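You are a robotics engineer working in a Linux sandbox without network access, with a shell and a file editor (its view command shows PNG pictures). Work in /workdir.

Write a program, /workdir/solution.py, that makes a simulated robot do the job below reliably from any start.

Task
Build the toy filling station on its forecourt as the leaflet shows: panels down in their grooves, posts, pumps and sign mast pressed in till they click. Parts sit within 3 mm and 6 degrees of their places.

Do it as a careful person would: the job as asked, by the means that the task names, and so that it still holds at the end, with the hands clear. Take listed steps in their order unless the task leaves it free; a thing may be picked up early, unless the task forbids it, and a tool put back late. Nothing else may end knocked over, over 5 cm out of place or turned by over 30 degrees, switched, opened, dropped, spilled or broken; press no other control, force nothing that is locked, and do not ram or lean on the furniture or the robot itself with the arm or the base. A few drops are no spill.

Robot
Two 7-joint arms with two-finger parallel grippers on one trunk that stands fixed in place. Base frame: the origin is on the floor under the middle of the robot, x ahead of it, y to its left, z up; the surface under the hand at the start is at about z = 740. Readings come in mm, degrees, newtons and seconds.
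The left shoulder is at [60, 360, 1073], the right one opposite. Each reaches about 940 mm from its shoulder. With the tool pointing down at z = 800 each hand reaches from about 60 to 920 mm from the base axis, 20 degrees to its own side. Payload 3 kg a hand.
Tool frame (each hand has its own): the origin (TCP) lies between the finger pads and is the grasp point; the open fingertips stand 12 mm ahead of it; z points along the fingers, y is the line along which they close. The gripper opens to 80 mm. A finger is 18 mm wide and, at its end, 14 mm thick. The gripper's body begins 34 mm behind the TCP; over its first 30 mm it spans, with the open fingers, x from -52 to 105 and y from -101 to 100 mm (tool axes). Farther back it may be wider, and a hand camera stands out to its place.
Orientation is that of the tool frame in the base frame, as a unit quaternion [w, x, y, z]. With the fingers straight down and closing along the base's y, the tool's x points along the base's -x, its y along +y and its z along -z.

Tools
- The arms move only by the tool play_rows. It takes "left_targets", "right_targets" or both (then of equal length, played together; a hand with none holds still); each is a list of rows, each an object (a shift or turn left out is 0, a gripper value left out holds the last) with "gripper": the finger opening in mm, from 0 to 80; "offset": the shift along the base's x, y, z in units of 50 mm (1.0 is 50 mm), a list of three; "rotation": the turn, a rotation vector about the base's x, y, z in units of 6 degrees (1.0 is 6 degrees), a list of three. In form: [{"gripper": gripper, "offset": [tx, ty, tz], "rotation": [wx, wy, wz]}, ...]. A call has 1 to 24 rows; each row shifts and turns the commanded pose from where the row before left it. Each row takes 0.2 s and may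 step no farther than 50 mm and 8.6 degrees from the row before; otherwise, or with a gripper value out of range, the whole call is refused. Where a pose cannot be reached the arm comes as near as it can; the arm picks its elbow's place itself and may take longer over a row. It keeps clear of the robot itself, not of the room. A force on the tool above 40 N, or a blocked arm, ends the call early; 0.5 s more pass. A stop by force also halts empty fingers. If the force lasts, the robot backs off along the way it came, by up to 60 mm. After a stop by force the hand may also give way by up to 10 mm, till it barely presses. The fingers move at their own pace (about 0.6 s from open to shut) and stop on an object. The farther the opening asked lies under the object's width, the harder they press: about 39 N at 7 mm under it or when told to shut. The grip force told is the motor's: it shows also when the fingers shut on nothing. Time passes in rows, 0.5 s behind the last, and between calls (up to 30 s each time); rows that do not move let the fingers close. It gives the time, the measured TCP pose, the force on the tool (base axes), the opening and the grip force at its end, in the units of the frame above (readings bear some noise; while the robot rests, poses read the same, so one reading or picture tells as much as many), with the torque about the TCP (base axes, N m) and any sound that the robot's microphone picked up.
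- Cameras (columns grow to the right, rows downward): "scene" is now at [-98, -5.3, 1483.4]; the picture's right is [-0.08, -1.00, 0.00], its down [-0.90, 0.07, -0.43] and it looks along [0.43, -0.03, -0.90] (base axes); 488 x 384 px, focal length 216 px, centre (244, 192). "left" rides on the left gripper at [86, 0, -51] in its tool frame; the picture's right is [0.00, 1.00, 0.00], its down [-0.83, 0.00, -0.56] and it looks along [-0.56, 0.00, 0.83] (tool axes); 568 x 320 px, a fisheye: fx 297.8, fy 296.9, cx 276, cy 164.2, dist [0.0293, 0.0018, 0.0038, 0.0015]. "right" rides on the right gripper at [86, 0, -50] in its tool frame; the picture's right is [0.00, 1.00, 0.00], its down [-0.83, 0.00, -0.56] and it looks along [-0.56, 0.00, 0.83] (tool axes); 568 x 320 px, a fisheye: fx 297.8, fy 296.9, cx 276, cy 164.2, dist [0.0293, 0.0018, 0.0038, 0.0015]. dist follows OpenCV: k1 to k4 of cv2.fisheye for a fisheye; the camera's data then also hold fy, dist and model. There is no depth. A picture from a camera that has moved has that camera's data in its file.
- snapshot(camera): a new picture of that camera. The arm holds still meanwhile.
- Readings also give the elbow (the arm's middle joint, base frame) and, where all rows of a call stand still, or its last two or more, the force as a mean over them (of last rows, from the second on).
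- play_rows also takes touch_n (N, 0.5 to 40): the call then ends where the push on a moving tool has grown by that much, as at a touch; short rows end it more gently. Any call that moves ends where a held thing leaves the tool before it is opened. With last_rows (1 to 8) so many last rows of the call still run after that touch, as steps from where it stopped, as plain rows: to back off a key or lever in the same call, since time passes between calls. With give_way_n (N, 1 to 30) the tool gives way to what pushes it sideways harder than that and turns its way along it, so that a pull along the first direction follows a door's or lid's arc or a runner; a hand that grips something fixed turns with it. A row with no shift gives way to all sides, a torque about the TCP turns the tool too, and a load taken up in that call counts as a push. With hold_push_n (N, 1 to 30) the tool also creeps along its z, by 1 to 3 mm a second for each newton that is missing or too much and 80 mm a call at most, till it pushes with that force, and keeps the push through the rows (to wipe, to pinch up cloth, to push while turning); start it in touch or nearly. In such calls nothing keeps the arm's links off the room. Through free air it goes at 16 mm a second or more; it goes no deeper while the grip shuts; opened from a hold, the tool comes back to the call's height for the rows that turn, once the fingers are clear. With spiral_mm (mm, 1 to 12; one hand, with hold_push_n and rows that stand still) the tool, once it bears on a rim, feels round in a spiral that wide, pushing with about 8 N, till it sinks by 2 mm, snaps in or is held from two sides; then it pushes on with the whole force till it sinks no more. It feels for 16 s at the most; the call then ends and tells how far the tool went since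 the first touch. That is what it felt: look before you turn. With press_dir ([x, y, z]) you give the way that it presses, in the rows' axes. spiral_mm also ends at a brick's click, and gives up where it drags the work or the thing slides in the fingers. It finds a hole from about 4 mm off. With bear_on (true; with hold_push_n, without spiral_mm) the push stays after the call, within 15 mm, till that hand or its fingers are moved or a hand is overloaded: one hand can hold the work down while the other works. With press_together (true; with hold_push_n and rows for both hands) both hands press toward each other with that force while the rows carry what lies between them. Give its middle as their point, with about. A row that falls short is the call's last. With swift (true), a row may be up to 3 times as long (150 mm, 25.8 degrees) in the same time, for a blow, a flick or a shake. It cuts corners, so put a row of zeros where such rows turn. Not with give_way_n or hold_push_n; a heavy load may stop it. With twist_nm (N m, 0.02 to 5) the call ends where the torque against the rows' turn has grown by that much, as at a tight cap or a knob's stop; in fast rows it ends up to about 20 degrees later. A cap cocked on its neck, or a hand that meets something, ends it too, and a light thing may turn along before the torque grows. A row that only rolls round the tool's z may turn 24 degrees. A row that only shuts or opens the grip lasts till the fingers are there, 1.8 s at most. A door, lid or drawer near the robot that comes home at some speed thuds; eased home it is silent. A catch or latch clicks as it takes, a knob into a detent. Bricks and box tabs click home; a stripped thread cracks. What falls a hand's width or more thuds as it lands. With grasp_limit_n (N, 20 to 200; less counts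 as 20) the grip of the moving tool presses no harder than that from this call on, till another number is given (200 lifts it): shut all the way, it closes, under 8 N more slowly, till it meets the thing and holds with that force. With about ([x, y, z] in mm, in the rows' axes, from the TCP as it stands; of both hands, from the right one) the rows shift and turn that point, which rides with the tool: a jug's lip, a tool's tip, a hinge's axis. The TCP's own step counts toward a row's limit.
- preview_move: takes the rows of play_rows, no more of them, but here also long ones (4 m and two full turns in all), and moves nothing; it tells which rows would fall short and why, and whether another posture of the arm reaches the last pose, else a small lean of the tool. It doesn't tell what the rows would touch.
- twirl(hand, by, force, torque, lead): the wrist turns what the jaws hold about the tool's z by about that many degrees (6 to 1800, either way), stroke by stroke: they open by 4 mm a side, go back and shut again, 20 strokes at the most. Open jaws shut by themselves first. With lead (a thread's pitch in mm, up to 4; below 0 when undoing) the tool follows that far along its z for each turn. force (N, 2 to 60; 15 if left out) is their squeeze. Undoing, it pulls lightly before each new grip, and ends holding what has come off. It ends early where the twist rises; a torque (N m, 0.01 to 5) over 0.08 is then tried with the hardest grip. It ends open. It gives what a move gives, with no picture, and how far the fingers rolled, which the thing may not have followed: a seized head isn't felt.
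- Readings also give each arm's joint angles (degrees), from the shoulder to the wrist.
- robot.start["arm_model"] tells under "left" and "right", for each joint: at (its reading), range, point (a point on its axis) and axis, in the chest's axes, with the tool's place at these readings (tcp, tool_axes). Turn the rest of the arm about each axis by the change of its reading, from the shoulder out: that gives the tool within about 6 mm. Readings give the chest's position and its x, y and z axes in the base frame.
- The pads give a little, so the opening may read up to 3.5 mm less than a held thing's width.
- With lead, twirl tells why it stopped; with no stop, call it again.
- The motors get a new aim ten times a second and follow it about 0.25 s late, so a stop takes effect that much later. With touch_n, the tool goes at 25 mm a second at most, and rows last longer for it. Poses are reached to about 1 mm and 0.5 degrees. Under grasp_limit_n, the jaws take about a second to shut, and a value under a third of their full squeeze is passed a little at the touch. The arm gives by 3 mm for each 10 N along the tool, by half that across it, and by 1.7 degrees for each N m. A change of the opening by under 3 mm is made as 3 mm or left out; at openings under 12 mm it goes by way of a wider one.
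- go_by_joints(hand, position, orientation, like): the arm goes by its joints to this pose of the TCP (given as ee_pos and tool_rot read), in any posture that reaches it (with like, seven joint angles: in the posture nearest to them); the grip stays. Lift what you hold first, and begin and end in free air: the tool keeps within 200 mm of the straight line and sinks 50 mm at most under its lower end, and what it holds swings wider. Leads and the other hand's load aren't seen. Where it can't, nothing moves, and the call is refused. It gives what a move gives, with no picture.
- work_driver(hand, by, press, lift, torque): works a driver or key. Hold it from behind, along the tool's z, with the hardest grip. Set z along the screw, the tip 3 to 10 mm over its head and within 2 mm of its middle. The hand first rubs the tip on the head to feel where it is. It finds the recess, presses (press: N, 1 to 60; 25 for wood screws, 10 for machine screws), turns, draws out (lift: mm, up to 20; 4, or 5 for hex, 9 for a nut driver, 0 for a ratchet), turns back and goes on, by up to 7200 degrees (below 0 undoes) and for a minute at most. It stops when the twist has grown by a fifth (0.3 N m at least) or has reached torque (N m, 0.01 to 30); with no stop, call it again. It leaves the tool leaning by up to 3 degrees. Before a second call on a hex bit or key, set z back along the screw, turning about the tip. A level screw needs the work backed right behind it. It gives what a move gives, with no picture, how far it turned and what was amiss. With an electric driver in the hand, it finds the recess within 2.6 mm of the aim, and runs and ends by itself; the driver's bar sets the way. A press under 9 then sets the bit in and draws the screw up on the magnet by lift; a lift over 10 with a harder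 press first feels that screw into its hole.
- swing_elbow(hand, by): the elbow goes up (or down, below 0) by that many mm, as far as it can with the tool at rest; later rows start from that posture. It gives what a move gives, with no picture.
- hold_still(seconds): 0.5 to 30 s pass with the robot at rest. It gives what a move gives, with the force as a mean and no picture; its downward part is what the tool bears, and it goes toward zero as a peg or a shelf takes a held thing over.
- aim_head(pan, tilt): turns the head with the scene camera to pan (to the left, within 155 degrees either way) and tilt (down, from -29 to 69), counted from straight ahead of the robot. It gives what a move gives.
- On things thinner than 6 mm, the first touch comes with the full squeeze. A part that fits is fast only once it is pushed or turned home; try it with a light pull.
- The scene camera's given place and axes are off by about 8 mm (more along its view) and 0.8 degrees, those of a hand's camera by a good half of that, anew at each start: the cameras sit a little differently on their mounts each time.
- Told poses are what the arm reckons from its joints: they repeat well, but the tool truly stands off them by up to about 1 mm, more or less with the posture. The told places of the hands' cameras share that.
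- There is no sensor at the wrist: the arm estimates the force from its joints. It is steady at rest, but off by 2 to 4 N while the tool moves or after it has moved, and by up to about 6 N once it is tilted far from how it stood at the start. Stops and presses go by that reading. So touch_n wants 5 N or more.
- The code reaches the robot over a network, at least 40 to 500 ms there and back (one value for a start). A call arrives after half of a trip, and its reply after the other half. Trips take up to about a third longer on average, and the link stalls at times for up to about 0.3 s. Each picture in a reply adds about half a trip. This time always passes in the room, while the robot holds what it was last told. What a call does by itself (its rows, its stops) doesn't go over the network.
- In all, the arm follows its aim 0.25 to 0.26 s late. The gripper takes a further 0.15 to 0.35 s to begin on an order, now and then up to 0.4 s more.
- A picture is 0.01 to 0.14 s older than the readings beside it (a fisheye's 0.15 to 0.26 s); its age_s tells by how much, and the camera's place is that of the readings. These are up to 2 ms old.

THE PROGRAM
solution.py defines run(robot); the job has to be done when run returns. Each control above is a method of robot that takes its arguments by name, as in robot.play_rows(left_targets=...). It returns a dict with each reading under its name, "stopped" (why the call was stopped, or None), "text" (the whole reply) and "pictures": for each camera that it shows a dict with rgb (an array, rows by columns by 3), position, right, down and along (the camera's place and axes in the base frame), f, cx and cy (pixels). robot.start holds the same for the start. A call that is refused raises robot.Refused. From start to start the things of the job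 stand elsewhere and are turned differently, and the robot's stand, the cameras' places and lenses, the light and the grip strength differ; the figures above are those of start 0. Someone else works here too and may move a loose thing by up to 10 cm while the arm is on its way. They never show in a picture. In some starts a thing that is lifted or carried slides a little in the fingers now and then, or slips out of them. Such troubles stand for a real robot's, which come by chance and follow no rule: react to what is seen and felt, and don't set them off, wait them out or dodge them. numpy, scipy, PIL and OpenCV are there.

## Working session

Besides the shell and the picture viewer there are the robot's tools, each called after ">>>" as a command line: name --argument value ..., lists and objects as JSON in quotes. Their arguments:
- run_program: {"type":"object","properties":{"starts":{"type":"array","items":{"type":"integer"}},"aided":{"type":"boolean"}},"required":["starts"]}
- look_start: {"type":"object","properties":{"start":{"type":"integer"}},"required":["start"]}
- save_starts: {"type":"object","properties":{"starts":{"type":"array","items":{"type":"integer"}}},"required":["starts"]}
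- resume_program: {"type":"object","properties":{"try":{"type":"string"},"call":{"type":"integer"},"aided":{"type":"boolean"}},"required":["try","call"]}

Start 0 reads:
t: 0.0
left_ee_pos: [553.9, 137.7, 1087.8]
left_tool_rot: [0.001, 0.0, 1.0, 0.0]
left_ft_force: [0.0, 0.0, 0.0]
left_wrist_torque: [0.0, 0.0, 0.0]
left_finger_gap: 80.0
left_grip_force: 0.1
left_joint angles: [19.0, -1.7, 5.2, 118.1, 0.2, 63.5, 24.2]
left_elbow: [126.2, 329.1, 1391.1]
right_ee_pos: [526.5, -264.6, 997.7]
right_tool_rot: [0.0, -0.001, 1.0, 0.0]
right_ft_force: [0.0, 0.0, 0.0]
right_wrist_torque: [0.0, 0.0, 0.0]
right_finger_gap: 80.0
right_grip_force: 0.1
right_joint angles: [5.9, -6.7, 5.6, 138.0, 0.8, 48.7, 10.8]
right_elbow: [104.1, -346.9, 1395.9]
chest position: [-0.1, 0.1, 1072.9]
chest axes: [[1.0, 0.0004, 0.0], [-0.0004, 1.0, 0.0], [0.0, 0.0, 1.0]]
head pan, tilt: [-4.5, 64.2]
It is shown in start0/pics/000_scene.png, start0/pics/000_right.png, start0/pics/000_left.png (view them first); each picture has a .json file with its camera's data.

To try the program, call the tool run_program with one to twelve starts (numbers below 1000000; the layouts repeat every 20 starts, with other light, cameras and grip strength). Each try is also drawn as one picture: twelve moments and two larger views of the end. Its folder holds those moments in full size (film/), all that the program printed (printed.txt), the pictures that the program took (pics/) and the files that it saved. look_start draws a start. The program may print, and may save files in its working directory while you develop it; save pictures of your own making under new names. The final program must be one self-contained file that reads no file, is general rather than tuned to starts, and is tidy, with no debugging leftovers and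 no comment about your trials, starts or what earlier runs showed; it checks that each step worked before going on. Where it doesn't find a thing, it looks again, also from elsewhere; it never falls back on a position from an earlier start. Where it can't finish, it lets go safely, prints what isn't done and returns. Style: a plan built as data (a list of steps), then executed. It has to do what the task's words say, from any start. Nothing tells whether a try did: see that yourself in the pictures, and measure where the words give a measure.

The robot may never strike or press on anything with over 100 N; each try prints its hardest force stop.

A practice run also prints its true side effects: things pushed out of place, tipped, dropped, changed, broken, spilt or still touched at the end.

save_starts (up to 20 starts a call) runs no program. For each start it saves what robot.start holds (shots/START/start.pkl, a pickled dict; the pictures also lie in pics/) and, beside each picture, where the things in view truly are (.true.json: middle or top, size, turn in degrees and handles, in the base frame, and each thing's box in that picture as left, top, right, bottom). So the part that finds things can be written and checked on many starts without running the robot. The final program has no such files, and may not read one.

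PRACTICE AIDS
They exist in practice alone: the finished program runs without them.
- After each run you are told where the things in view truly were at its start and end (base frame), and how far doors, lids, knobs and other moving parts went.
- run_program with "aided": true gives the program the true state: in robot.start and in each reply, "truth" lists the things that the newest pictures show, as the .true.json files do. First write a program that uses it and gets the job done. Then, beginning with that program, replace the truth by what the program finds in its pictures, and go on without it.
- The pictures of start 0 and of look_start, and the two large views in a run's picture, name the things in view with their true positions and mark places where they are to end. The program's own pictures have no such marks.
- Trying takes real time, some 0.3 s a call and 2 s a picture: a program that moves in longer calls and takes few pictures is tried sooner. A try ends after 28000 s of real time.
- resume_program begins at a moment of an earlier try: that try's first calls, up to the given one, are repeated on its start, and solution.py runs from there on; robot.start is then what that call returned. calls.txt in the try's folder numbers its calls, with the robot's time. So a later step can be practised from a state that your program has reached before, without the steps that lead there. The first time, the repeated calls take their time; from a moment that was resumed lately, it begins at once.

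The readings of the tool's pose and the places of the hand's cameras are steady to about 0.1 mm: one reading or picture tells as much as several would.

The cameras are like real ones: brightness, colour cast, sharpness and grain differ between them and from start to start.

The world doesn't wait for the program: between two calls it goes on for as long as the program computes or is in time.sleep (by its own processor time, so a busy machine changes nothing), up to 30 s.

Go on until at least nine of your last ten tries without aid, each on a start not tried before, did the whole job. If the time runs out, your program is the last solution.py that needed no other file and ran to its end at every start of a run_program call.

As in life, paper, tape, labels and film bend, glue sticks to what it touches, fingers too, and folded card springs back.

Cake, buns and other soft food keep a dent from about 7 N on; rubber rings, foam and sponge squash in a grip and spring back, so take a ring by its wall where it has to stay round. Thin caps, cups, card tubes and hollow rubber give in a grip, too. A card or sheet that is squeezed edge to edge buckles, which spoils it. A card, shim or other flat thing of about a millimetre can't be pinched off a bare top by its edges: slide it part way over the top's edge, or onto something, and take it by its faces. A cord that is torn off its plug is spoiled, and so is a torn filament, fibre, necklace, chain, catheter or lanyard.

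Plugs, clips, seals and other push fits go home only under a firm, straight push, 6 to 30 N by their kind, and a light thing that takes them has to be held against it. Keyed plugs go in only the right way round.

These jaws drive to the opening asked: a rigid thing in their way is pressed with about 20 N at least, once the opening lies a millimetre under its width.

```bash
cd /workdir; ls -laR . | head -50; cat start0/pics/*.json; nproc; free -g; python3 -c "import cv2, scipy, numpy; print(cv2.__version__, scipy.__version__, numpy.__version__)"
```

```text
.:
total 16
drwxr-xr-x  4 agent agent 4096 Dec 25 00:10 .
drwxr-xr-x 22 root  root  4096 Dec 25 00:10 ..
drwxr-xr-x  2 agent agent 4096 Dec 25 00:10 pics
drwxr-xr-x  3 agent agent 4096 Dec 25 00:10 start0

./pics:
total 8
drwxr-xr-x 2 agent agent 4096 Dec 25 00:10 .
drwxr-xr-x 4 agent agent 4096 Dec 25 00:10 ..

./start0:
total 12
drwxr-xr-x 3 agent agent 4096 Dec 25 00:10 .
drwxr-xr-x 4 agent agent 4096 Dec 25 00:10 ..
drwxr-xr-x 2 agent agent 4096 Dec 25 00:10 pics

./start0/pics:
total 880
drwxr-xr-x 2 agent agent   4096 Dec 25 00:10 .
drwxr-xr-x 3 agent agent   4096 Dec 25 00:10 ..
-rw-r--r-- 1 agent agent    268 Jan  1  1970 000_left.json
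-rw-r--r-- 1 agent agent 289559 Jan  1  1970 000_left.png
-rw-r--r-- 1 agent agent    268 Jan  1  1970 000_right.json
-rw-r--r-- 1 agent agent 285941 Jan  1  1970 000_right.png
-rw-r--r-- 1 agent agent    196 Jan  1  1970 000_scene.json
-rw-r--r-- 1 agent agent 301401 Jan  1  1970 000_scene.png
{"position": [468.0, 137.8, 1137.5], "right": [0.0004, 1.0, -0.0001], "down": [0.827, -0.0003, 0.5622], "along": [0.5622, -0.0003, -0.827], "f": 297.8, "cx": 276.0, "cy": 164.2, "fy": 296.9, "dist": [0.0293, 0.0018, 0.0038, 0.0015], "model": "fisheye", "age_s": 0.217}{"position": [439.7, -264.8, 1047.5], "right": [-0.0009, 1.0, -0.0003], "down": [0.828, 0.0009, 0.5607], "along": [0.5607, 0.0002, -0.828], "f": 297.8, "cx": 276.0, "cy": 164.2, "fy": 296.9, "dist": [0.0293, 0.0018, 0.0038, 0.0015], "model": "fisheye", "age_s": 0.224}{"position": [-98.0, -5.3, 1483.4], "right": [-0.0789, -0.9969, 0.0], "down": [-0.8977, 0.0711, -0.4349], "along": [0.4336, -0.0343, -0.9005], "f": 216.0, "cx": 244.0, "cy": 192.0, "age_s": 0.049}2
               total        used        free      shared  buff/cache   available
Mem:               3           0           3           0           0           3
Swap:              0           0           0
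4.12.0 1.16.1 2.3.5
```

View /workdir/start0/pics/000_scene.png

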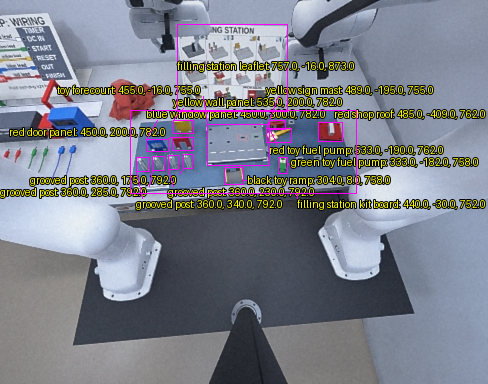

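View /workdir/start0/pics/000_right.png

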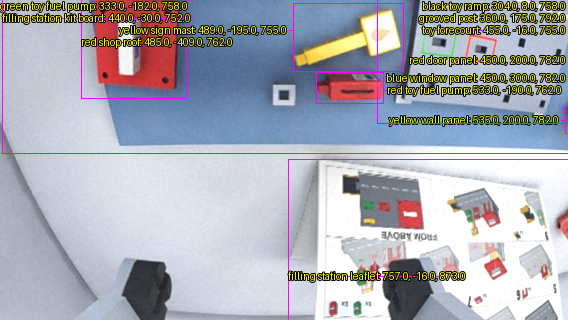

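View /workdir/start0/pics/000_left.png

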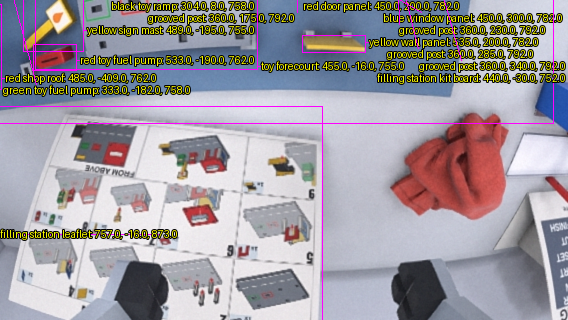

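>>> save_starts --starts '[0,1,2,3,4,5,6,7,8,9,10,11,12,13,14,15,16,17,18,19]'

```text
shots/0: start.pkl, pics/000_scene.true.json, pics/000_right.true.json, pics/000_left.true.json
shots/1: start.pkl, pics/000_scene.true.json, pics/000_right.true.json, pics/000_left.true.json
shots/2: start.pkl, pics/000_scene.true.json, pics/000_right.true.json, pics/000_left.true.json
shots/3: start.pkl, pics/000_scene.true.json, pics/000_right.true.json, pics/000_left.true.json
shots/4: start.pkl, pics/000_scene.true.json, pics/000_right.true.json, pics/000_left.true.json
shots/5: start.pkl, pics/000_scene.true.json, pics/000_right.true.json, pics/000_left.true.json
shots/6: start.pkl, pics/000_scene.true.json, pics/000_right.true.json, pics/000_left.true.json
shots/7: start.pkl, pics/000_scene.true.json, pics/000_right.true.json, pics/000_left.true.json
shots/8: start.pkl, pics/000_scene.true.json, pics/000_right.true.json, pics/000_left.true.json
shots/9: start.pkl, pics/000_scene.true.json, pics/000_right.true.json, pics/000_left.true.json
shots/10: start.pkl, pics/000_scene.true.json, pics/000_right.true.json, pics/000_left.true.json
shots/11: start.pkl, pics/000_scene.true.json, pics/000_right.true.json, pics/000_left.true.json
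shots/12: start.pkl, pics/000_scene.true.json, pics/000_right.true.json, pics/000_left.true.json
shots/13: start.pkl, pics/000_scene.true.json, pics/000_right.true.json, pics/000_left.true.json
shots/14: start.pkl, pics/000_scene.true.json, pics/000_right.true.json, pics/000_left.true.json
shots/15: start.pkl, pics/000_scene.true.json, pics/000_right.true.json, pics/000_left.true.json
shots/16: start.pkl, pics/000_scene.true.json, pics/000_right.true.json, pics/000_left.true.json
shots/17: start.pkl, pics/000_scene.true.json, pics/000_right.true.json, pics/000_left.true.json
shots/18: start.pkl, pics/000_scene.true.json, pics/000_right.true.json, pics/000_left.true.json
shots/19: start.pkl, pics/000_scene.true.json, pics/000_right.true.json, pics/000_left.true.json
```

>>> look_start --start 1

```text
t: 0.0
left_ee_pos: [538.6, 226.5, 1094.8]
left_tool_rot: [0.0, 0.0, 1.0, 0.0]
left_ft_force: [0.0, 0.0, 0.0]
left_wrist_torque: [0.0, 0.0, 0.0]
left_finger_gap: 80.0
left_grip_force: 0.0
left_joint angles: [9.0, -9.7, 6.3, 126.0, 1.2, 63.6, 14.7]
left_elbow: [85.0, 347.1, 1398.1]
right_ee_pos: [565.5, -224.9, 1076.7]
right_tool_rot: [0.0, 0.0, 1.0, 0.0]
right_ft_force: [0.0, 0.0, 0.0]
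right_wrist_torque: [0.0, 0.0, 0.0]
right_finger_gap: 80.0
right_grip_force: 0.0
right_joint angles: [9.7, -4.4, 5.1, 122.9, 0.5, 61.5, 14.6]
right_elbow: [116.0, -342.9, 1394.0]
chest position: [0.1, 0.1, 1073.0]
chest axes: [[1.0, 0.0004, 0.0], [-0.0004, 1.0, 0.0], [0.0, 0.0, 1.0]]
head pan, tilt: [-2.0, 44.8]
pictures: runs/002_start1/pics/000_scene.png, runs/002_start1/pics/000_right.png, runs/002_start1/pics/000_left.png
```

```bash
cd /workdir; ls shots/0 shots/0/pics; cat shots/0/pics/000_scene.true.json; echo; python3 -c "
import pickle
s=pickle.load(open('shots/0/start.pkl','rb'))
for k,v in s.items():
    if k=='pictures':
        for c,p in v.items(): print(c,{a:(b if a!='rgb' else b.shape) for a,b in p.items()})
    else: print(repr(k),repr(v))
"
```

```text
shots/0:
pics
start.pkl

shots/0/pics:
000_left.json
000_left.png
000_left.true.json
000_right.json
000_right.png
000_right.true.json
000_scene.json
000_scene.png
000_scene.true.json
{"time_s": 0.0, "things": [{"name": "red door panel", "centre": [450.0, 200.0, 782.0], "size": [63.0, 4.0, 69.0], "yaw": -90.0, "tilt": 0, "foot_top_z": [748.0, 817.0], "box": [172, 137, 193, 150]}, {"name": "blue window panel", "centre": [450.0, 300.0, 782.0], "size": [63.0, 4.0, 69.0], "yaw": -90.0, "tilt": 0, "foot_top_z": [748.0, 817.0], "box": [146, 139, 168, 151]}, {"name": "yellow wall panel", "centre": [535.0, 200.0, 782.0], "size": [63.0, 4.0, 69.0], "yaw": -90.0, "tilt": 0, "foot_top_z": [748.0, 817.0], "box": [173, 120, 193, 133]}, {"name": "red shop roof", "centre": [485.0, -409.0, 762.0], "size": [92.0, 92.0, 28.0], "yaw": 171.0, "tilt": 0, "foot_top_z": [748.0, 776.0], "box": [318, 122, 342, 141]}, {"name": "black toy ramp", "centre": [304.0, 8.0, 758.0], "size": [56.0, 64.0, 20.0], "yaw": -175.0, "tilt": 0, "foot_top_z":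 [748.0, 768.0], "box": [224, 167, 243, 184]}, {"name": "grooved post", "centre": [360.0, 175.0, 792.0], "size": [16.0, 16.0, 87.0], "yaw": -90.0, "tilt": 0, "foot_top_z": [749.0, 836.0], "box": [183, 154, 192, 168]}, {"name": "grooved post", "centre": [360.0, 230.0, 792.0], "size": [16.0, 16.0, 87.0], "yaw": -90.0, "tilt": 0, "foot_top_z": [749.0, 836.0], "box": [168, 155, 178, 169]}, {"name": "grooved post", "centre": [360.0, 285.0, 792.0], "size": [16.0, 16.0, 87.0], "yaw": -90.0, "tilt": 0, "foot_top_z": [749.0, 836.0], "box": [152, 156, 164, 170]}, {"name": "grooved post", "centre": [360.0, 340.0, 792.0], "size": [16.0, 16.0, 87.0], "yaw": -90.0, "tilt": 0, "foot_top_z": [749.0, 836.0], "box": [136, 157, 149, 171]}, {"name": "red toy fuel pump", "centre": [533.0, -190.0, 762.0], "size": [28.0, 20.0, 64.0], "yaw": -87.0, "tilt": 90, "foot_top_z": [748.0, 776.0], "box": [269, 120, 285, 129]}, {"name": "green toy fuel pump", "centre": [333.0, -182.0, 758.0], "size": [28.0, 20.0, 64.0], "yaw": 80.0, "tilt": 90, "foot_top_z": [748.0, 768.0], "box": [278, 157, 287, 173]}, {"name": "yellow sign mast", "centre": [489.0, -195.0, 755.0], "size": [40.0, 14.0, 106.0], "yaw": -158.0, "tilt": 90, "foot_top_z": [748.0, 762.0], "box": [266, 128, 291, 142]}, {"name": "filling station kit board", "centre": [440.0, -30.0, 752.0], "size": [860.0, 340.0, 24.0], "yaw": -90.0, "tilt": 0, "foot_top_z": [740.0, 764.0], "box": [130, 110, 356, 193]}, {"name": "toy forecourt", "centre": [455.0, -16.0, 755.0], "size": [242.0, 180.0, 14.0], "yaw": -90.0, "tilt": 0, "foot_top_z": [748.0, 762.0], "box": [207, 124, 269, 165]}, {"name": "filling station leaflet", "centre": [757.0, -16.0, 873.0], "size": [420.0, 193.0, 265.0], "yaw": -98.0, "tilt": 0, "foot_top_z": [740.0, 1005.0], "box": [177, 24, 287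, 111]}]}
'stopped' None
'text' 't: 0.0\nleft_ee_pos: [553.9, 137.7, 1087.8]\nleft_tool_rot: [0.001, 0.0, 1.0, 0.0]\nleft_ft_force: [0.0, 0.0, 0.0]\nleft_wrist_torque: [0.0, 0.0, 0.0]\nleft_finger_gap: 80.0\nleft_grip_force: 0.1\nleft_joint angles: [19.0, -1.7, 5.2, 118.1, 0.2, 63.5, 24.2]\nleft_elbow: [126.2, 329.1, 1391.1]\nright_ee_pos: [526.5, -264.6, 997.7]\nright_tool_rot: [0.0, -0.001, 1.0, 0.0]\nright_ft_force: [0.0, 0.0, 0.0]\nright_wrist_torque: [0.0, 0.0, 0.0]\nright_finger_gap: 80.0\nright_grip_force: 0.1\nright_joint angles: [5.9, -6.7, 5.6, 138.0, 0.8, 48.7, 10.8]\nright_elbow: [104.1, -346.9, 1395.9]\nchest position: [-0.1, 0.1, 1072.9]\nchest axes: [[1.0, 0.0004, 0.0], [-0.0004, 1.0, 0.0], [0.0, 0.0, 1.0]]\nhead pan, tilt: [-4.5, 64.2]'
't' 0.0
'left_ee_pos' [553.9, 137.7, 1087.8]
'left_tool_rot' [0.001, 0.0, 1.0, 0.0]
'left_ft_force' [0.0, 0.0, 0.0]
'left_wrist_torque' [0.0, 0.0, 0.0]
'left_finger_gap' 80.0
'left_grip_force' 0.1
'left_joint angles' [19.0, -1.7, 5.2, 118.1, 0.2, 63.5, 24.2]
'left_elbow' [126.2, 329.1, 1391.1]
'right_ee_pos' [526.5, -264.6, 997.7]
'right_tool_rot' [0.0, -0.001, 1.0, 0.0]
'right_ft_force' [0.0, 0.0, 0.0]
'right_wrist_torque' [0.0, 0.0, 0.0]
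'right_finger_gap' 80.0
'right_grip_force' 0.1
'right_joint angles' [5.9, -6.7, 5.6, 138.0, 0.8, 48.7, 10.8]
'right_elbow' [104.1, -346.9, 1395.9]
'chest position' [-0.1, 0.1, 1072.9]
'chest axes' [[1.0, 0.0004, 0.0], [-0.0004, 1.0, 0.0], [0.0, 0.0, 1.0]]
'head pan, tilt' [-4.5, 64.2]
scene {'position': array([ -98. ,   -5.3, 1483.4]), 'right': array([-0.0789, -0.9969,  0.    ]), 'down': array([-0.8977,  0.0711, -0.4349]), 'along': array([ 0.4336, -0.0343, -0.9005]), 'f': 216.0, 'cx': 244.0, 'cy': 192.0, 'age_s': 0.049, 'rgb': (384, 488, 3)}
right {'position': array([ 439.7, -264.8, 1047.5]), 'right': array([-9.e-04,  1.e+00, -3.e-04]), 'down': array([0.828 , 0.0009, 0.5607]), 'along': array([ 5.607e-01,  2.000e-04, -8.280e-01]), 'f': 297.8, 'cx': 276.0, 'cy': 164.2, 'fy': 296.9, 'dist': array([0.0293, 0.0018, 0.0038, 0.0015]), 'model': 'fisheye', 'age_s': 0.224, 'rgb': (320, 568, 3)}
left {'position': array([ 468. ,  137.8, 1137.5]), 'right': array([ 4.e-04,  1.e+00, -1.e-04]), 'down': array([ 8.270e-01, -3.000e-04,  5.622e-01]), 'along': array([ 5.622e-01, -3.000e-04, -8.270e-01]), 'f': 297.8, 'cx': 276.0, 'cy': 164.2, 'fy': 296.9, 'dist': array([0.0293, 0.0018, 0.0038, 0.0015]), 'model': 'fisheye', 'age_s': 0.217, 'rgb': (320, 568, 3)}
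'arm_model' {'left': {'at': [19.02, -1.75, 5.19, 118.12, 0.15, 63.55, 24.16], 'range': [[-164.0, 164.0], [-99.0, 99.0], [-164.0, 164.0], [6.0, 174.0], [-164.0, 164.0], [-33.0, 179.0], [-209.0, 119.0]], 'point': [[60.0, 360.0, 0.0], [60.0, 360.0, 0.0], [50.9, 363.1, 315.9], [126.1, 329.3, 318.4], [473.4, 173.5, 221.6], [473.4, 173.5, 221.6], [553.8, 137.4, 114.7]], 'axis': [[0.0, 0.0, -1.0], [0.3259, 0.9454, 0.0], [0.0288, -0.0099, -0.9995], [0.4101, 0.912, 0.0028], [-0.8175, 0.3663, 0.4444], [0.409, 0.9125, 0.0003], [-0.0012, 0.0002, 1.0]], 'slides': [False, False, False, False, False, False, False], 'tcp': [554.0, 137.4, 14.7], 'tool_axes': [[-1.0, -0.0004, -0.0012], [-0.0004, 1.0, -0.0002], [0.0012, -0.0002, -1.0]]}, 'right': {'at': [5.9, -6.67, 5.61, 137.98, 0.84, 48.7, 10.85], 'range': [[-164.0, 164.0], [-99.0, 99.0], [-164.0, 164.0], [6.0, 174.0], [-164.0, 164.0], [-33.0, 179.0], [-209.0, 119.0]], 'point': [[60.0, -360.0, 0.0], [60.0, -360.0, 0.0], [23.5, -363.8, 313.9], [103.8, -347.4, 323.4], [440.2, -281.3, 131.7], [440.2, -281.3, 131.7], [526.5, -264.7, 24.6]], 'axis': [[0.0, 0.0, 1.0], [-0.1027, 0.9947, 0.0], [-0.1155, -0.0119, 0.9932], [-0.1989, 0.98, -0.0114], [0.7373, 0.142, -0.6605], [-0.1894, 0.9819, -0.0003], [-0.0007, -0.0005, -1.0]], 'slides': [False, False, False, False, False, False, False], 'tcp': [526.4, -264.7, -75.4], 'tool_axes': [[-1.0, -0.0012, 0.0007], [-0.0012, 1.0, -0.0005], [-0.0007, -0.0005, -1.0]]}}
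```

View /workdir/runs/002_start1/pics/000_scene.png

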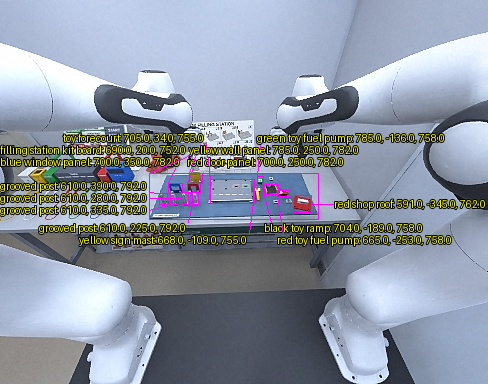

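```bash
cd /workdir; cat > lay.py <<'E'
import json,pickle
for s in range(20):
    th={}
    L=[]
    t=json.load(open(f'shots/{s}/pics/000_scene.true.json'))['things']
    st=pickle.load(open(f'shots/{s}/start.pkl','rb'))
    print('==',s,st['head pan, tilt'],st['left_ee_pos'],st['right_ee_pos'],st['chest position'],st['pictures']['scene']['position'],st['pictures']['scene']['f'], st['pictures']['left']['f'])
    for x in t:
        print('   ',x['name'][:25].ljust(26),x['centre'],x['size'],x['yaw'],x['tilt'],x['foot_top_z'],{k:v for k,v in x.items() if k not in('name','centre','size','yaw','tilt','foot_top_z','box')} or '')
E
python3 lay.py | head -120
```

```text
== 0 [-4.5, 64.2] [553.9, 137.7, 1087.8] [526.5, -264.6, 997.7] [-0.1, 0.1, 1072.9] [ -98.    -5.3 1483.4] 216.0 297.8
    red door panel             [450.0, 200.0, 782.0] [63.0, 4.0, 69.0] -90.0 0 [748.0, 817.0] 
    blue window panel          [450.0, 300.0, 782.0] [63.0, 4.0, 69.0] -90.0 0 [748.0, 817.0] 
    yellow wall panel          [535.0, 200.0, 782.0] [63.0, 4.0, 69.0] -90.0 0 [748.0, 817.0] 
    red shop roof              [485.0, -409.0, 762.0] [92.0, 92.0, 28.0] 171.0 0 [748.0, 776.0] 
    black toy ramp             [304.0, 8.0, 758.0] [56.0, 64.0, 20.0] -175.0 0 [748.0, 768.0] 
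    grooved post               [360.0, 175.0, 792.0] [16.0, 16.0, 87.0] -90.0 0 [749.0, 836.0] 
    grooved post               [360.0, 230.0, 792.0] [16.0, 16.0, 87.0] -90.0 0 [749.0, 836.0] 
    grooved post               [360.0, 285.0, 792.0] [16.0, 16.0, 87.0] -90.0 0 [749.0, 836.0] 
    grooved post               [360.0, 340.0, 792.0] [16.0, 16.0, 87.0] -90.0 0 [749.0, 836.0] 
    red toy fuel pump          [533.0, -190.0, 762.0] [28.0, 20.0, 64.0] -87.0 90 [748.0, 776.0] 
    green toy fuel pump        [333.0, -182.0, 758.0] [28.0, 20.0, 64.0] 80.0 90 [748.0, 768.0] 
    yellow sign mast           [489.0, -195.0, 755.0] [40.0, 14.0, 106.0] -158.0 90 [748.0, 762.0] 
    filling station kit board  [440.0, -30.0, 752.0] [860.0, 340.0, 24.0] -90.0 0 [740.0, 764.0] 
    toy forecourt              [455.0, -16.0, 755.0] [242.0, 180.0, 14.0] -90.0 0 [748.0, 762.0] 
    filling station leaflet    [757.0, -16.0, 873.0] [420.0, 193.0, 265.0] -98.0 0 [740.0, 1005.0] 
== 1 [-2.0, 44.8] [538.6, 226.5, 1094.8] [565.5, -224.9, 1076.7] [0.1, 0.1, 1073.0] [ -75.1   -3.2 1509.9] 186.6 297.8
    red door panel             [700.0, 250.0, 782.0] [63.0, 4.0, 69.0] -90.0 0 [748.0, 817.0] 
    blue window panel          [700.0, 350.0, 782.0] [63.0, 4.0, 69.0] -90.0 0 [748.0, 817.0] 
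    yellow wall panel          [785.0, 250.0, 782.0] [63.0, 4.0, 69.0] -90.0 0 [748.0, 817.0] 
    red shop roof              [591.0, -345.0, 762.0] [92.0, 92.0, 28.0] 72.0 0 [748.0, 776.0] 
    black toy ramp             [704.0, -189.0, 758.0] [56.0, 64.0, 20.0] -172.0 0 [748.0, 768.0] 
    grooved post               [610.0, 225.0, 792.0] [16.0, 16.0, 87.0] -90.0 0 [749.0, 836.0] 
    grooved post               [610.0, 280.0, 792.0] [16.0, 16.0, 87.0] -90.0 0 [749.0, 836.0] 
    grooved post               [610.0, 335.0, 792.0] [16.0, 16.0, 87.0] -90.0 0 [749.0, 836.0] 
    grooved post               [610.0, 390.0, 792.0] [16.0, 16.0, 87.0] -90.0 0 [749.0, 836.0] 
    red toy fuel pump          [665.0, -253.0, 758.0] [28.0, 20.0, 64.0] -180.0 90 [748.0, 768.0] 
    green toy fuel pump        [785.0, -136.0, 758.0] [28.0, 20.0, 64.0] -97.0 90 [748.0, 768.0] 
    yellow sign mast           [668.0, -109.0, 755.0] [40.0, 14.0, 106.0] 91.0 90 [748.0, 762.0] 
    toy forecourt              [705.0, 34.0, 755.0] [242.0, 180.0, 14.0] -90.0 0 [748.0, 762.0] 
    filling station kit board  [690.0, 20.0, 752.0] [860.0, 340.0, 24.0] -90.0 0 [740.0, 764.0] 
== 2 [2.4, 50.6] [574.8, 208.4, 1010.6] [604.4, -290.0, 1062.7] [-0.0, 0.1, 1073.0] [ -81.     3.4 1501.3] 231.8 297.8
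    red door panel             [600.0, 250.0, 782.0] [63.0, 4.0, 69.0] -90.0 0 [748.0, 817.0] 
    blue window panel          [600.0, 350.0, 782.0] [63.0, 4.0, 69.0] -90.0 0 [748.0, 817.0] 
    yellow wall panel          [685.0, 250.0, 782.0] [63.0, 4.0, 69.0] -90.0 0 [748.0, 817.0] 
    red shop roof              [704.0, -347.0, 762.0] [92.0, 92.0, 28.0] -56.0 0 [748.0, 776.0] 
    black toy ramp             [426.0, -217.0, 758.0] [56.0, 64.0, 20.0] 99.0 0 [748.0, 768.0] 
    grooved post               [510.0, 225.0, 792.0] [16.0, 16.0, 87.0] -90.0 0 [749.0, 836.0] 
    grooved post               [510.0, 280.0, 792.0] [16.0, 16.0, 87.0] -90.0 0 [749.0, 836.0] 
    grooved post               [510.0, 335.0, 792.0] [16.0, 16.0, 87.0] -90.0 0 [749.0, 836.0] 
    grooved post               [510.0, 390.0, 792.0] [16.0, 16.0, 87.0] -90.0 0 [749.0, 836.0] 
    red toy fuel pump          [549.0, -252.0, 758.0] [28.0, 20.0, 64.0] -44.0 90 [748.0, 768.0] 
    green toy fuel pump        [549.0, -152.0, 758.0] [28.0, 20.0, 64.0] -178.0 90 [748.0, 768.0] 
    yellow sign mast           [658.0, -242.0, 755.0] [40.0, 14.0, 106.0] -175.0 90 [748.0, 762.0] 
    toy forecourt              [605.0, 34.0, 755.0] [242.0, 180.0, 14.0] -90.0 0 [748.0, 762.0] 
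    filling station kit board  [590.0, 20.0, 752.0] [860.0, 340.0, 24.0] -90.0 0 [740.0, 764.0] 
    filling station leaflet    [902.0, 71.0, 873.0] [420.0, 193.0, 265.0] -95.0 0 [740.0, 1005.0] 
== 3 [-3.4, 53.0] [641.3, 123.7, 1071.3] [568.1, -373.5, 1019.0] [-0.1, -0.1, 1073.0] [ -83.7   -4.8 1497.9] 185.5 297.8
    red door panel             [500.0, 150.0, 782.0] [63.0, 4.0, 69.0] -90.0 0 [748.0, 817.0] 
    blue window panel          [500.0, 250.0, 782.0] [63.0, 4.0, 69.0] -90.0 0 [748.0, 817.0] 
    yellow wall panel          [585.0, 150.0, 782.0] [63.0, 4.0, 69.0] -90.0 0 [748.0, 817.0] 
    red shop roof              [626.0, -449.0, 762.0] [92.0, 92.0, 28.0] -21.0 0 [748.0, 776.0] 
    black toy ramp             [326.0, -241.0, 758.0] [56.0, 64.0, 20.0] 21.0 0 [748.0, 768.0] 
    grooved post               [410.0, 125.0, 792.0] [16.0, 16.0, 87.0] -90.0 0 [749.0, 836.0] 
    grooved post               [410.0, 180.0, 792.0] [16.0, 16.0, 87.0] -90.0 0 [749.0, 836.0] 
    grooved post               [410.0, 235.0, 792.0] [16.0, 16.0, 87.0] -90.0 0 [749.0, 836.0] 
    grooved post               [410.0, 290.0, 792.0] [16.0, 16.0, 87.0] -90.0 0 [749.0, 836.0] 
    red toy fuel pump          [609.0, -243.0, 758.0] [28.0, 20.0, 64.0] -122.0 90 [748.0, 768.0] 
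    green toy fuel pump        [419.0, -253.0, 758.0] [28.0, 20.0, 64.0] -76.0 90 [748.0, 768.0] 
    yellow sign mast           [540.0, -280.0, 755.0] [40.0, 14.0, 106.0] 140.0 90 [748.0, 762.0] 
    filling station leaflet    [799.0, 20.0, 873.0] [420.0, 193.0, 265.0] -89.0 0 [740.0, 1005.0] 
    toy forecourt              [505.0, -66.0, 755.0] [242.0, 180.0, 14.0] -90.0 0 [748.0, 762.0] 
    filling station kit board  [490.0, -80.0, 752.0] [860.0, 340.0, 24.0] -90.0 0 [740.0, 764.0] Traceback (most recent call last):
  File "/workdir/lay.py", line 9, in <module>
    print('   ',x['name'][:25].ljust(26),x['centre'],x['size'],x['yaw'],x['tilt'],x['foot_top_z'],{k:v for k,v in x.items() if k not in('name','centre','size','yaw','tilt','foot_top_z','box')} or '')
                                                     ~^^^^^^^^
KeyError: 'size'
```

```bash
cd /workdir; python3 lay.py | grep -E "==|forecourt|board|leaflet"; python3 -c "
from PIL import Image
W=Image.new('RGB',(488*4,384*3))
for s in range(12):
    W.paste(Image.open(f'shots/{s}/pics/000_scene.png'),(488*(s%4),384*(s//4)))
W.save('/tmp/m.png')"
```

```text
== 0 [-4.5, 64.2] [553.9, 137.7, 1087.8] [526.5, -264.6, 997.7] [-0.1, 0.1, 1072.9] [ -98.    -5.3 1483.4] 216.0 297.8
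    filling station kit board  [440.0, -30.0, 752.0] [860.0, 340.0, 24.0] -90.0 0 [740.0, 764.0] 
    toy forecourt              [455.0, -16.0, 755.0] [242.0, 180.0, 14.0] -90.0 0 [748.0, 762.0] 
    filling station leaflet    [757.0, -16.0, 873.0] [420.0, 193.0, 265.0] -98.0 0 [740.0, 1005.0] 
== 1 [-2.0, 44.8] [538.6, 226.5, 1094.8] [565.5, -224.9, 1076.7] [0.1, 0.1, 1073.0] [ -75.1   -3.2 1509.9] 186.6 297.8
    toy forecourt              [705.0, 34.0, 755.0] [242.0, 180.0, 14.0] -90.0 0 [748.0, 762.0] 
    filling station kit board  [690.0, 20.0, 752.0] [860.0, 340.0, 24.0] -90.0 0 [740.0, 764.0] 
== 2 [2.4, 50.6] [574.8, 208.4, 1010.6] [604.4, -290.0, 1062.7] [-0.0, 0.1, 1073.0] [ -81.     3.4 1501.3] 231.8 297.8
    toy forecourt              [605.0, 34.0, 755.0] [242.0, 180.0, 14.0] -90.0 0 [748.0, 762.0] 
    filling station kit board  [590.0, 20.0, 752.0] [860.0, 340.0, 24.0] -90.0 0 [740.0, 764.0] 
    filling station leaflet    [902.0, 71.0, 873.0] [420.0, 193.0, 265.0] -95.0 0 [740.0, 1005.0] 
== 3 [-3.4, 53.0] [641.3, 123.7, 1071.3] [568.1, -373.5, 1019.0] [-0.1, -0.1, 1073.0] [ -83.7   -4.8 1497.9] 185.5 297.8
    filling station leaflet    [799.0, 20.0, 873.0] [420.0, 193.0, 265.0] -89.0 0 [740.0, 1005.0] 
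    toy forecourt              [505.0, -66.0, 755.0] [242.0, 180.0, 14.0] -90.0 0 [748.0, 762.0] 
    filling station kit board  [490.0, -80.0, 752.0] [860.0, 340.0, 24.0] -90.0 0 [740.0, 764.0] Traceback (most recent call last):
  File "/workdir/lay.py", line 9, in <module>
    print('   ',x['name'][:25].ljust(26),x['centre'],x['size'],x['yaw'],x['tilt'],x['foot_top_z'],{k:v for k,v in x.items() if k not in('name','centre','size','yaw','tilt','foot_top_z','box')} or '')
                                                     ~^^^^^^^^
KeyError: 'size'
```

View /tmp/m.png

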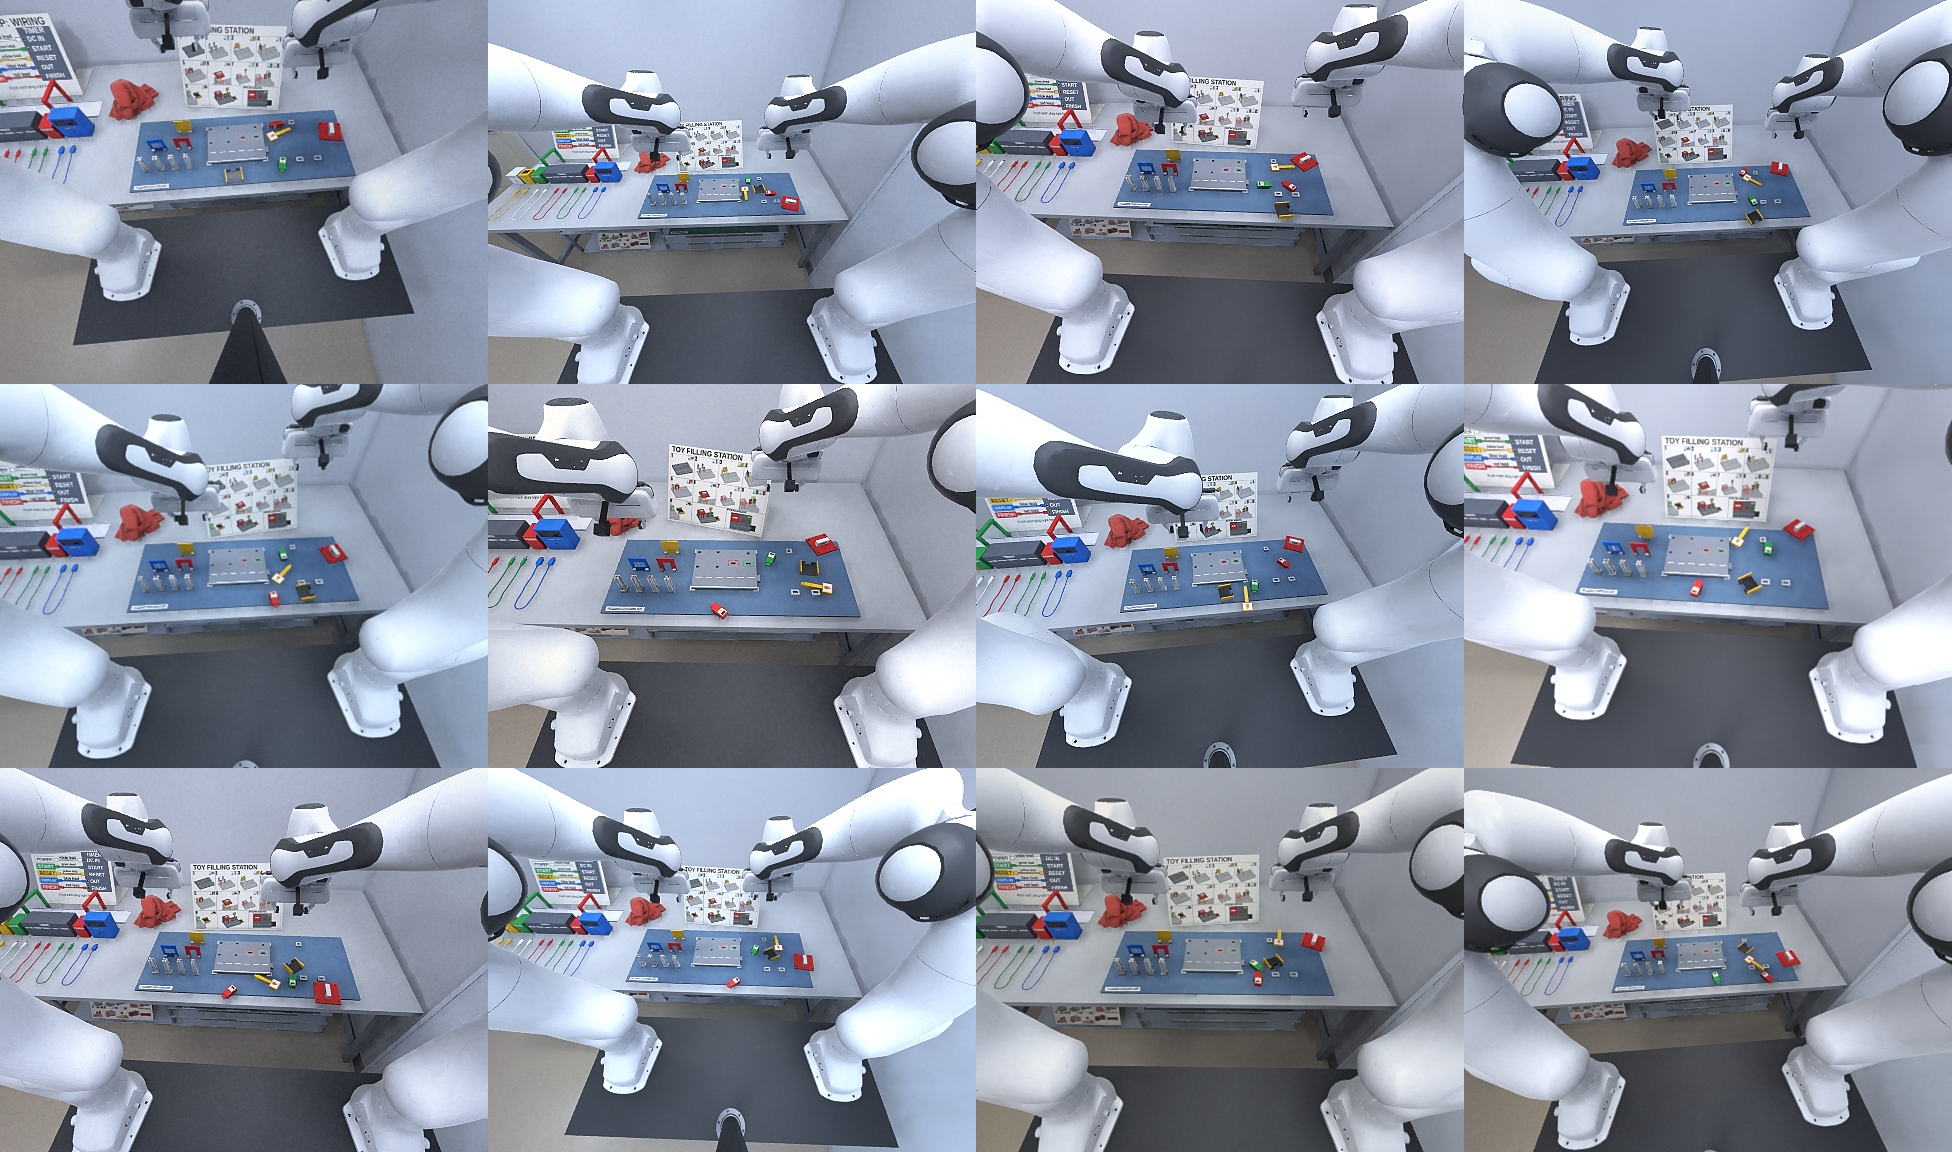

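```bash
cd /workdir; cat > lay.py <<'E'
import json,pickle
for s in range(20):
    t=json.load(open(f'shots/{s}/pics/000_scene.true.json'))['things']
    st=pickle.load(open(f'shots/{s}/start.pkl','rb'))
    b=[x for x in t if 'board' in x['name']][0]
    c=b['centre']
    out=[]
    for x in t:
        n=x['name']
        if 'size' not in x: print('  NOSIZE',x); continue
        if 'post' in n or 'panel' in n or 'board' in n: continue
        out.append(f"{n.replace('toy ','').replace('fuel ','').replace('filling station ','')[-10:]}({x['centre'][0]-c[0]:.0f},{x['centre'][1]-c[1]:.0f},{x['centre'][2]:.0f},y{x['yaw']:.0f},t{x['tilt']})")
    print(s,c,b['yaw'],' '.join(out))
    pp=[(x['name'][:3],x['centre'][0]-c[0],x['centre'][1]-c[1],x['yaw']) for x in t if 'size' in x and ('post' in x['name'] or 'panel' in x['name'])]
    if s==0 or pp!=p0: print('    ',pp)
    if s==0:p0=pp
E
python3 lay.py
```

```text
0 [440.0, -30.0, 752.0] -90.0  shop roof(45,-379,762,y171,t0) black ramp(-136,38,758,y-175,t0) red pump(93,-160,762,y-87,t90) green pump(-107,-152,758,y80,t90)  sign mast(49,-165,755,y-158,t90) forecourt(15,14,755,y-90,t0) leaflet(317,14,873,y-98,t0)
     [('red', 10.0, 230.0, -90.0), ('blu', 10.0, 330.0, -90.0), ('yel', 95.0, 230.0, -90.0), ('gro', -80.0, 205.0, -90.0), ('gro', -80.0, 260.0, -90.0), ('gro', -80.0, 315.0, -90.0), ('gro', -80.0, 370.0, -90.0)]
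1 [690.0, 20.0, 752.0] -90.0  shop roof(-99,-365,762,y72,t0) black ramp(14,-209,758,y-172,t0) red pump(-25,-273,758,y-180,t90) green pump(95,-156,758,y-97,t90)  sign mast(-22,-129,755,y91,t90) forecourt(15,14,755,y-90,t0)
2 [590.0, 20.0, 752.0] -90.0  shop roof(114,-367,762,y-56,t0) black ramp(-164,-237,758,y99,t0) red pump(-41,-272,758,y-44,t90) green pump(-41,-172,758,y-178,t90)  sign mast(68,-262,755,y-175,t90) forecourt(15,14,755,y-90,t0) leaflet(312,51,873,y-95,t0)
  NOSIZE {'name': 'red t-shirt', 'centre': [783.0, 402.0, 772.0], 'corners': [[682.0, 453.0, 743.0], [830.0, 284.0, 748.0], [881.0, 358.0, 742.0], [712.0, 501.0, 744.0]], 'top_z': 851.0, 'own_corners': [[704.0, 397.0, 741.0], [776.0, 406.0, 741.0], [832.0, 303.0, 741.0], [728.0, 478.0, 741.0]], 'lies_open': 0.2, 'neck': [866.0, 380.0, 745.0], 'box': [148, 138, 188, 168]}
3 [490.0, -80.0, 752.0] -90.0  shop roof(136,-369,762,y-21,t0) black ramp(-164,-161,758,y21,t0) red pump(119,-163,758,y-122,t90) green pump(-71,-173,758,y-76,t90)  sign mast(50,-200,755,y140,t90) leaflet(309,100,873,y-89,t0) forecourt(15,14,755,y-90,t0)
4 [490.0, -30.0, 752.0] -90.0  shop roof(62,-396,762,y14,t0) black ramp(-130,-230,758,y97,t0) red pump(-154,-108,758,y95,t90) green pump(63,-174,758,y-86,t90)  sign mast(-36,-161,755,y-134,t90) forecourt(15,14,755,y-90,t0) leaflet(310,-53,873,y-83,t0)
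5 [490.0, 20.0, 752.0] -90.0  shop roof(148,-360,762,y-68,t0) black ramp(22,-289,758,y173,t0) red pump(-160,35,758,y-39,t90) green pump(60,-148,758,y68,t90)  sign mast(-60,-302,755,y167,t90) forecourt(15,14,755,y-90,t0) leaflet(337,58,873,y-104,t0)
6 [490.0, -80.0, 752.0] -90.0  shop roof(128,-375,762,y-116,t0) black ramp(-125,1,758,y97,t0) red pump(3,-287,758,y127,t90) green pump(-110,-124,758,y77,t90)  sign mast(-163,-80,757,y-93,t101) forecourt(15,14,755,y-90,t0)
  NOSIZE {'name': 'red t-shirt', 'centre': [733.0, 551.0, 772.0], 'corners': [[632.0, 603.0, 743.0], [780.0, 434.0, 748.0], [831.0, 507.0, 742.0], [662.0, 651.0, 744.0]], 'top_z': 851.0, 'own_corners': [[654.0, 546.0, 741.0], [726.0, 556.0, 741.0], [782.0, 453.0, 741.0], [678.0, 628.0, 741.0]], 'lies_open': 0.2, 'neck': [816.0, 529.0, 745.0], 'box': [110, 94, 165, 134]}
7 [440.0, 70.0, 752.0] -90.0  shop roof(175,-373,762,y135,t7) black ramp(-96,-169,758,y-59,t0) red pump(-124,10,758,y-107,t90) green pump(64,-243,758,y-98,t90)  sign mast(120,-144,755,y-117,t90) forecourt(15,14,755,y-90,t0) leaflet(312,-35,873,y-90,t0)
  NOSIZE {'name': 'red t-shirt', 'centre': [883.0, 501.0, 772.0], 'corners': [[782.0, 553.0, 743.0], [930.0, 384.0, 748.0], [981.0, 457.0, 742.0], [812.0, 601.0, 744.0]], 'top_z': 851.0, 'own_corners': [[804.0, 496.0, 741.0], [876.0, 506.0, 741.0], [932.0, 403.0, 741.0], [828.0, 578.0, 741.0]], 'lies_open': 0.2, 'neck': [966.0, 479.0, 745.0], 'box': [133, 127, 181, 160]}
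8 [590.0, 20.0, 752.0] -90.0  shop roof(-150,-306,762,y178,t0) black ramp(-27,-192,758,y-144,t0) red pump(-169,63,758,y48,t90) green pump(-101,-181,758,y-99,t90)  sign mast(-107,-79,755,y-27,t90) forecourt(15,14,755,y-90,t0) leaflet(295,59,873,y-87,t0)
9 [490.0, 70.0, 752.0] -90.0  shop roof(-33,-411,762,y-6,t0) black ramp(7,-255,758,y-61,t0) red pump(-167,-65,758,y36,t90) green pump(26,-170,758,y69,t90)  sign mast(84,-291,755,y-84,t90) leaflet(313,11,873,y-94,t0) forecourt(15,14,755,y-90,t0)
10 [590.0, 20.0, 752.0] -90.0  shop roof(105,-418,762,y155,t0) black ramp(-20,-224,758,y24,t0) red pump(-106,-155,758,y-96,t90) green pump(-46,-155,758,y131,t90)  sign mast(127,-270,755,y-102,t90) forecourt(15,14,755,y-90,t0) leaflet(320,27,873,y-85,t0)
11 [590.0, -30.0, 752.0] -90.0  shop roof(-38,-422,762,y-171,t0) black ramp(42,-219,758,y131,t0) red pump(-153,-283,758,y122,t90) green pump(-138,-47,758,y103,t90)  sign mast(-63,-245,755,y130,t90) forecourt(15,14,755,y-90,t0) leaflet(333,66,873,y-90,t0)
12 [590.0, 20.0, 752.0] -90.0  shop roof(-5,-375,762,y91,t0) black ramp(-152,-20,758,y-120,t0) red pump(-132,-212,758,y-34,t90) green pump(-154,-150,758,y110,t90)  sign mast(-73,-195,755,y66,t90) forecourt(15,14,755,y-90,t0)
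  NOSIZE {'name': 'red t-shirt', 'centre': [733.0, 452.0, 772.0], 'corners': [[632.0, 503.0, 743.0], [780.0, 334.0, 748.0], [831.0, 408.0, 742.0], [662.0, 551.0, 744.0]], 'top_z': 851.0, 'own_corners': [[654.0, 447.0, 741.0], [726.0, 456.0, 741.0], [782.0, 353.0, 741.0], [678.0, 528.0, 741.0]], 'lies_open': 0.2, 'neck': [816.0, 430.0, 745.0], 'box': [128, 129, 173, 163]}
13 [440.0, -30.0, 752.0] -90.0  shop roof(73,-426,762,y75,t0) black ramp(-103,-162,758,y-77,t0) red pump(-127,-39,758,y155,t90) green pump(38,-261,758,y-47,t90)  sign mast(-44,-245,755,y110,t90) forecourt(15,14,755,y-90,t0) leaflet(328,82,873,y-94,t0)
  NOSIZE {'name': 'red t-shirt', 'centre': [833.0, 502.0, 772.0], 'corners': [[732.0, 553.0, 743.0], [880.0, 384.0, 748.0], [931.0, 458.0, 742.0], [762.0, 601.0, 744.0]], 'top_z': 851.0, 'own_corners': [[754.0, 497.0, 741.0], [826.0, 506.0, 741.0], [882.0, 403.0, 741.0], [778.0, 578.0, 741.0]], 'lies_open': 0.2, 'neck': [916.0, 480.0, 745.0], 'box': [132, 114, 180, 146]}
14 [540.0, 20.0, 752.0] -90.0  shop roof(118,-392,762,y125,t0) black ramp(123,-175,758,y-7,t0) red pump(-141,-126,758,y100,t90) green pump(-47,-184,758,y-151,t90)  sign mast(35,-169,755,y-151,t90) forecourt(15,14,755,y-90,t0) leaflet(318,33,873,y-98,t0)
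15 [590.0, 20.0, 752.0] -90.0  shop roof(62,-424,762,y40,t0) black ramp(-126,-54,758,y23,t0) red pump(-157,-296,758,y-11,t90) green pump(-15,-206,758,y-16,t90)  sign mast(54,-185,755,y142,t90) forecourt(15,14,755,y-90,t0) leaflet(306,-71,873,y-85,t0)
16 [590.0, -30.0, 752.0] -90.0  shop roof(27,-386,762,y-165,t0) black ramp(-164,-6,758,y169,t0) red pump(-88,-154,758,y124,t90) green pump(50,-173,758,y136,t90)  sign mast(3,-299,755,y128,t90) forecourt(15,14,755,y-90,t0)
  NOSIZE {'name': 'red t-shirt', 'centre': [733.0, 552.0, 772.0], 'corners': [[632.0, 603.0, 743.0], [780.0, 434.0, 748.0], [831.0, 508.0, 742.0], [662.0, 651.0, 744.0]], 'top_z': 851.0, 'own_corners': [[654.0, 547.0, 741.0], [726.0, 556.0, 741.0], [782.0, 453.0, 741.0], [678.0, 628.0, 741.0]], 'lies_open': 0.2, 'neck': [816.0, 530.0, 745.0], 'box': [97, 65, 150, 107]}
17 [440.0, 70.0, 752.0] -90.0  shop roof(28,-369,762,y99,t0) black ramp(-162,24,758,y-26,t0) red pump(-148,-70,758,y119,t90) green pump(97,-181,758,y143,t90)  sign mast(35,-129,755,y71,t90) forecourt(15,14,755,y-90,t0) leaflet(325,42,873,y-100,t0)
  NOSIZE {'name': 'red t-shirt', 'centre': [733.0, 551.0, 772.0], 'corners': [[632.0, 603.0, 743.0], [780.0, 434.0, 748.0], [831.0, 507.0, 742.0], [662.0, 651.0, 744.0]], 'top_z': 851.0, 'own_corners': [[654.0, 546.0, 741.0], [726.0, 556.0, 741.0], [782.0, 453.0, 741.0], [678.0, 628.0, 741.0]], 'lies_open': 0.2, 'neck': [816.0, 529.0, 745.0], 'box': [125, 107, 175, 144]}
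18 [440.0, 70.0, 752.0] -90.0  shop roof(20,-401,762,y120,t0) black ramp(-9,-158,758,y71,t0) red pump(-88,-190,758,y-105,t90) green pump(-156,-245,758,y38,t90)  sign mast(126,-261,755,y-94,t90) leaflet(330,-5,873,y-100,t0) forecourt(15,14,755,y-90,t0)
19 [540.0, 20.0, 752.0] -90.0  shop roof(10,-407,762,y-148,t0) black ramp(-160,-122,758,y-27,t0) red pump(-120,-207,758,y133,t90) green pump(-32,-137,758,y-80,t90)  sign mast(-166,-289,755,y136,t90) forecourt(15,14,755,y-90,t0) leaflet(293,-48,873,y-92,t0)
```

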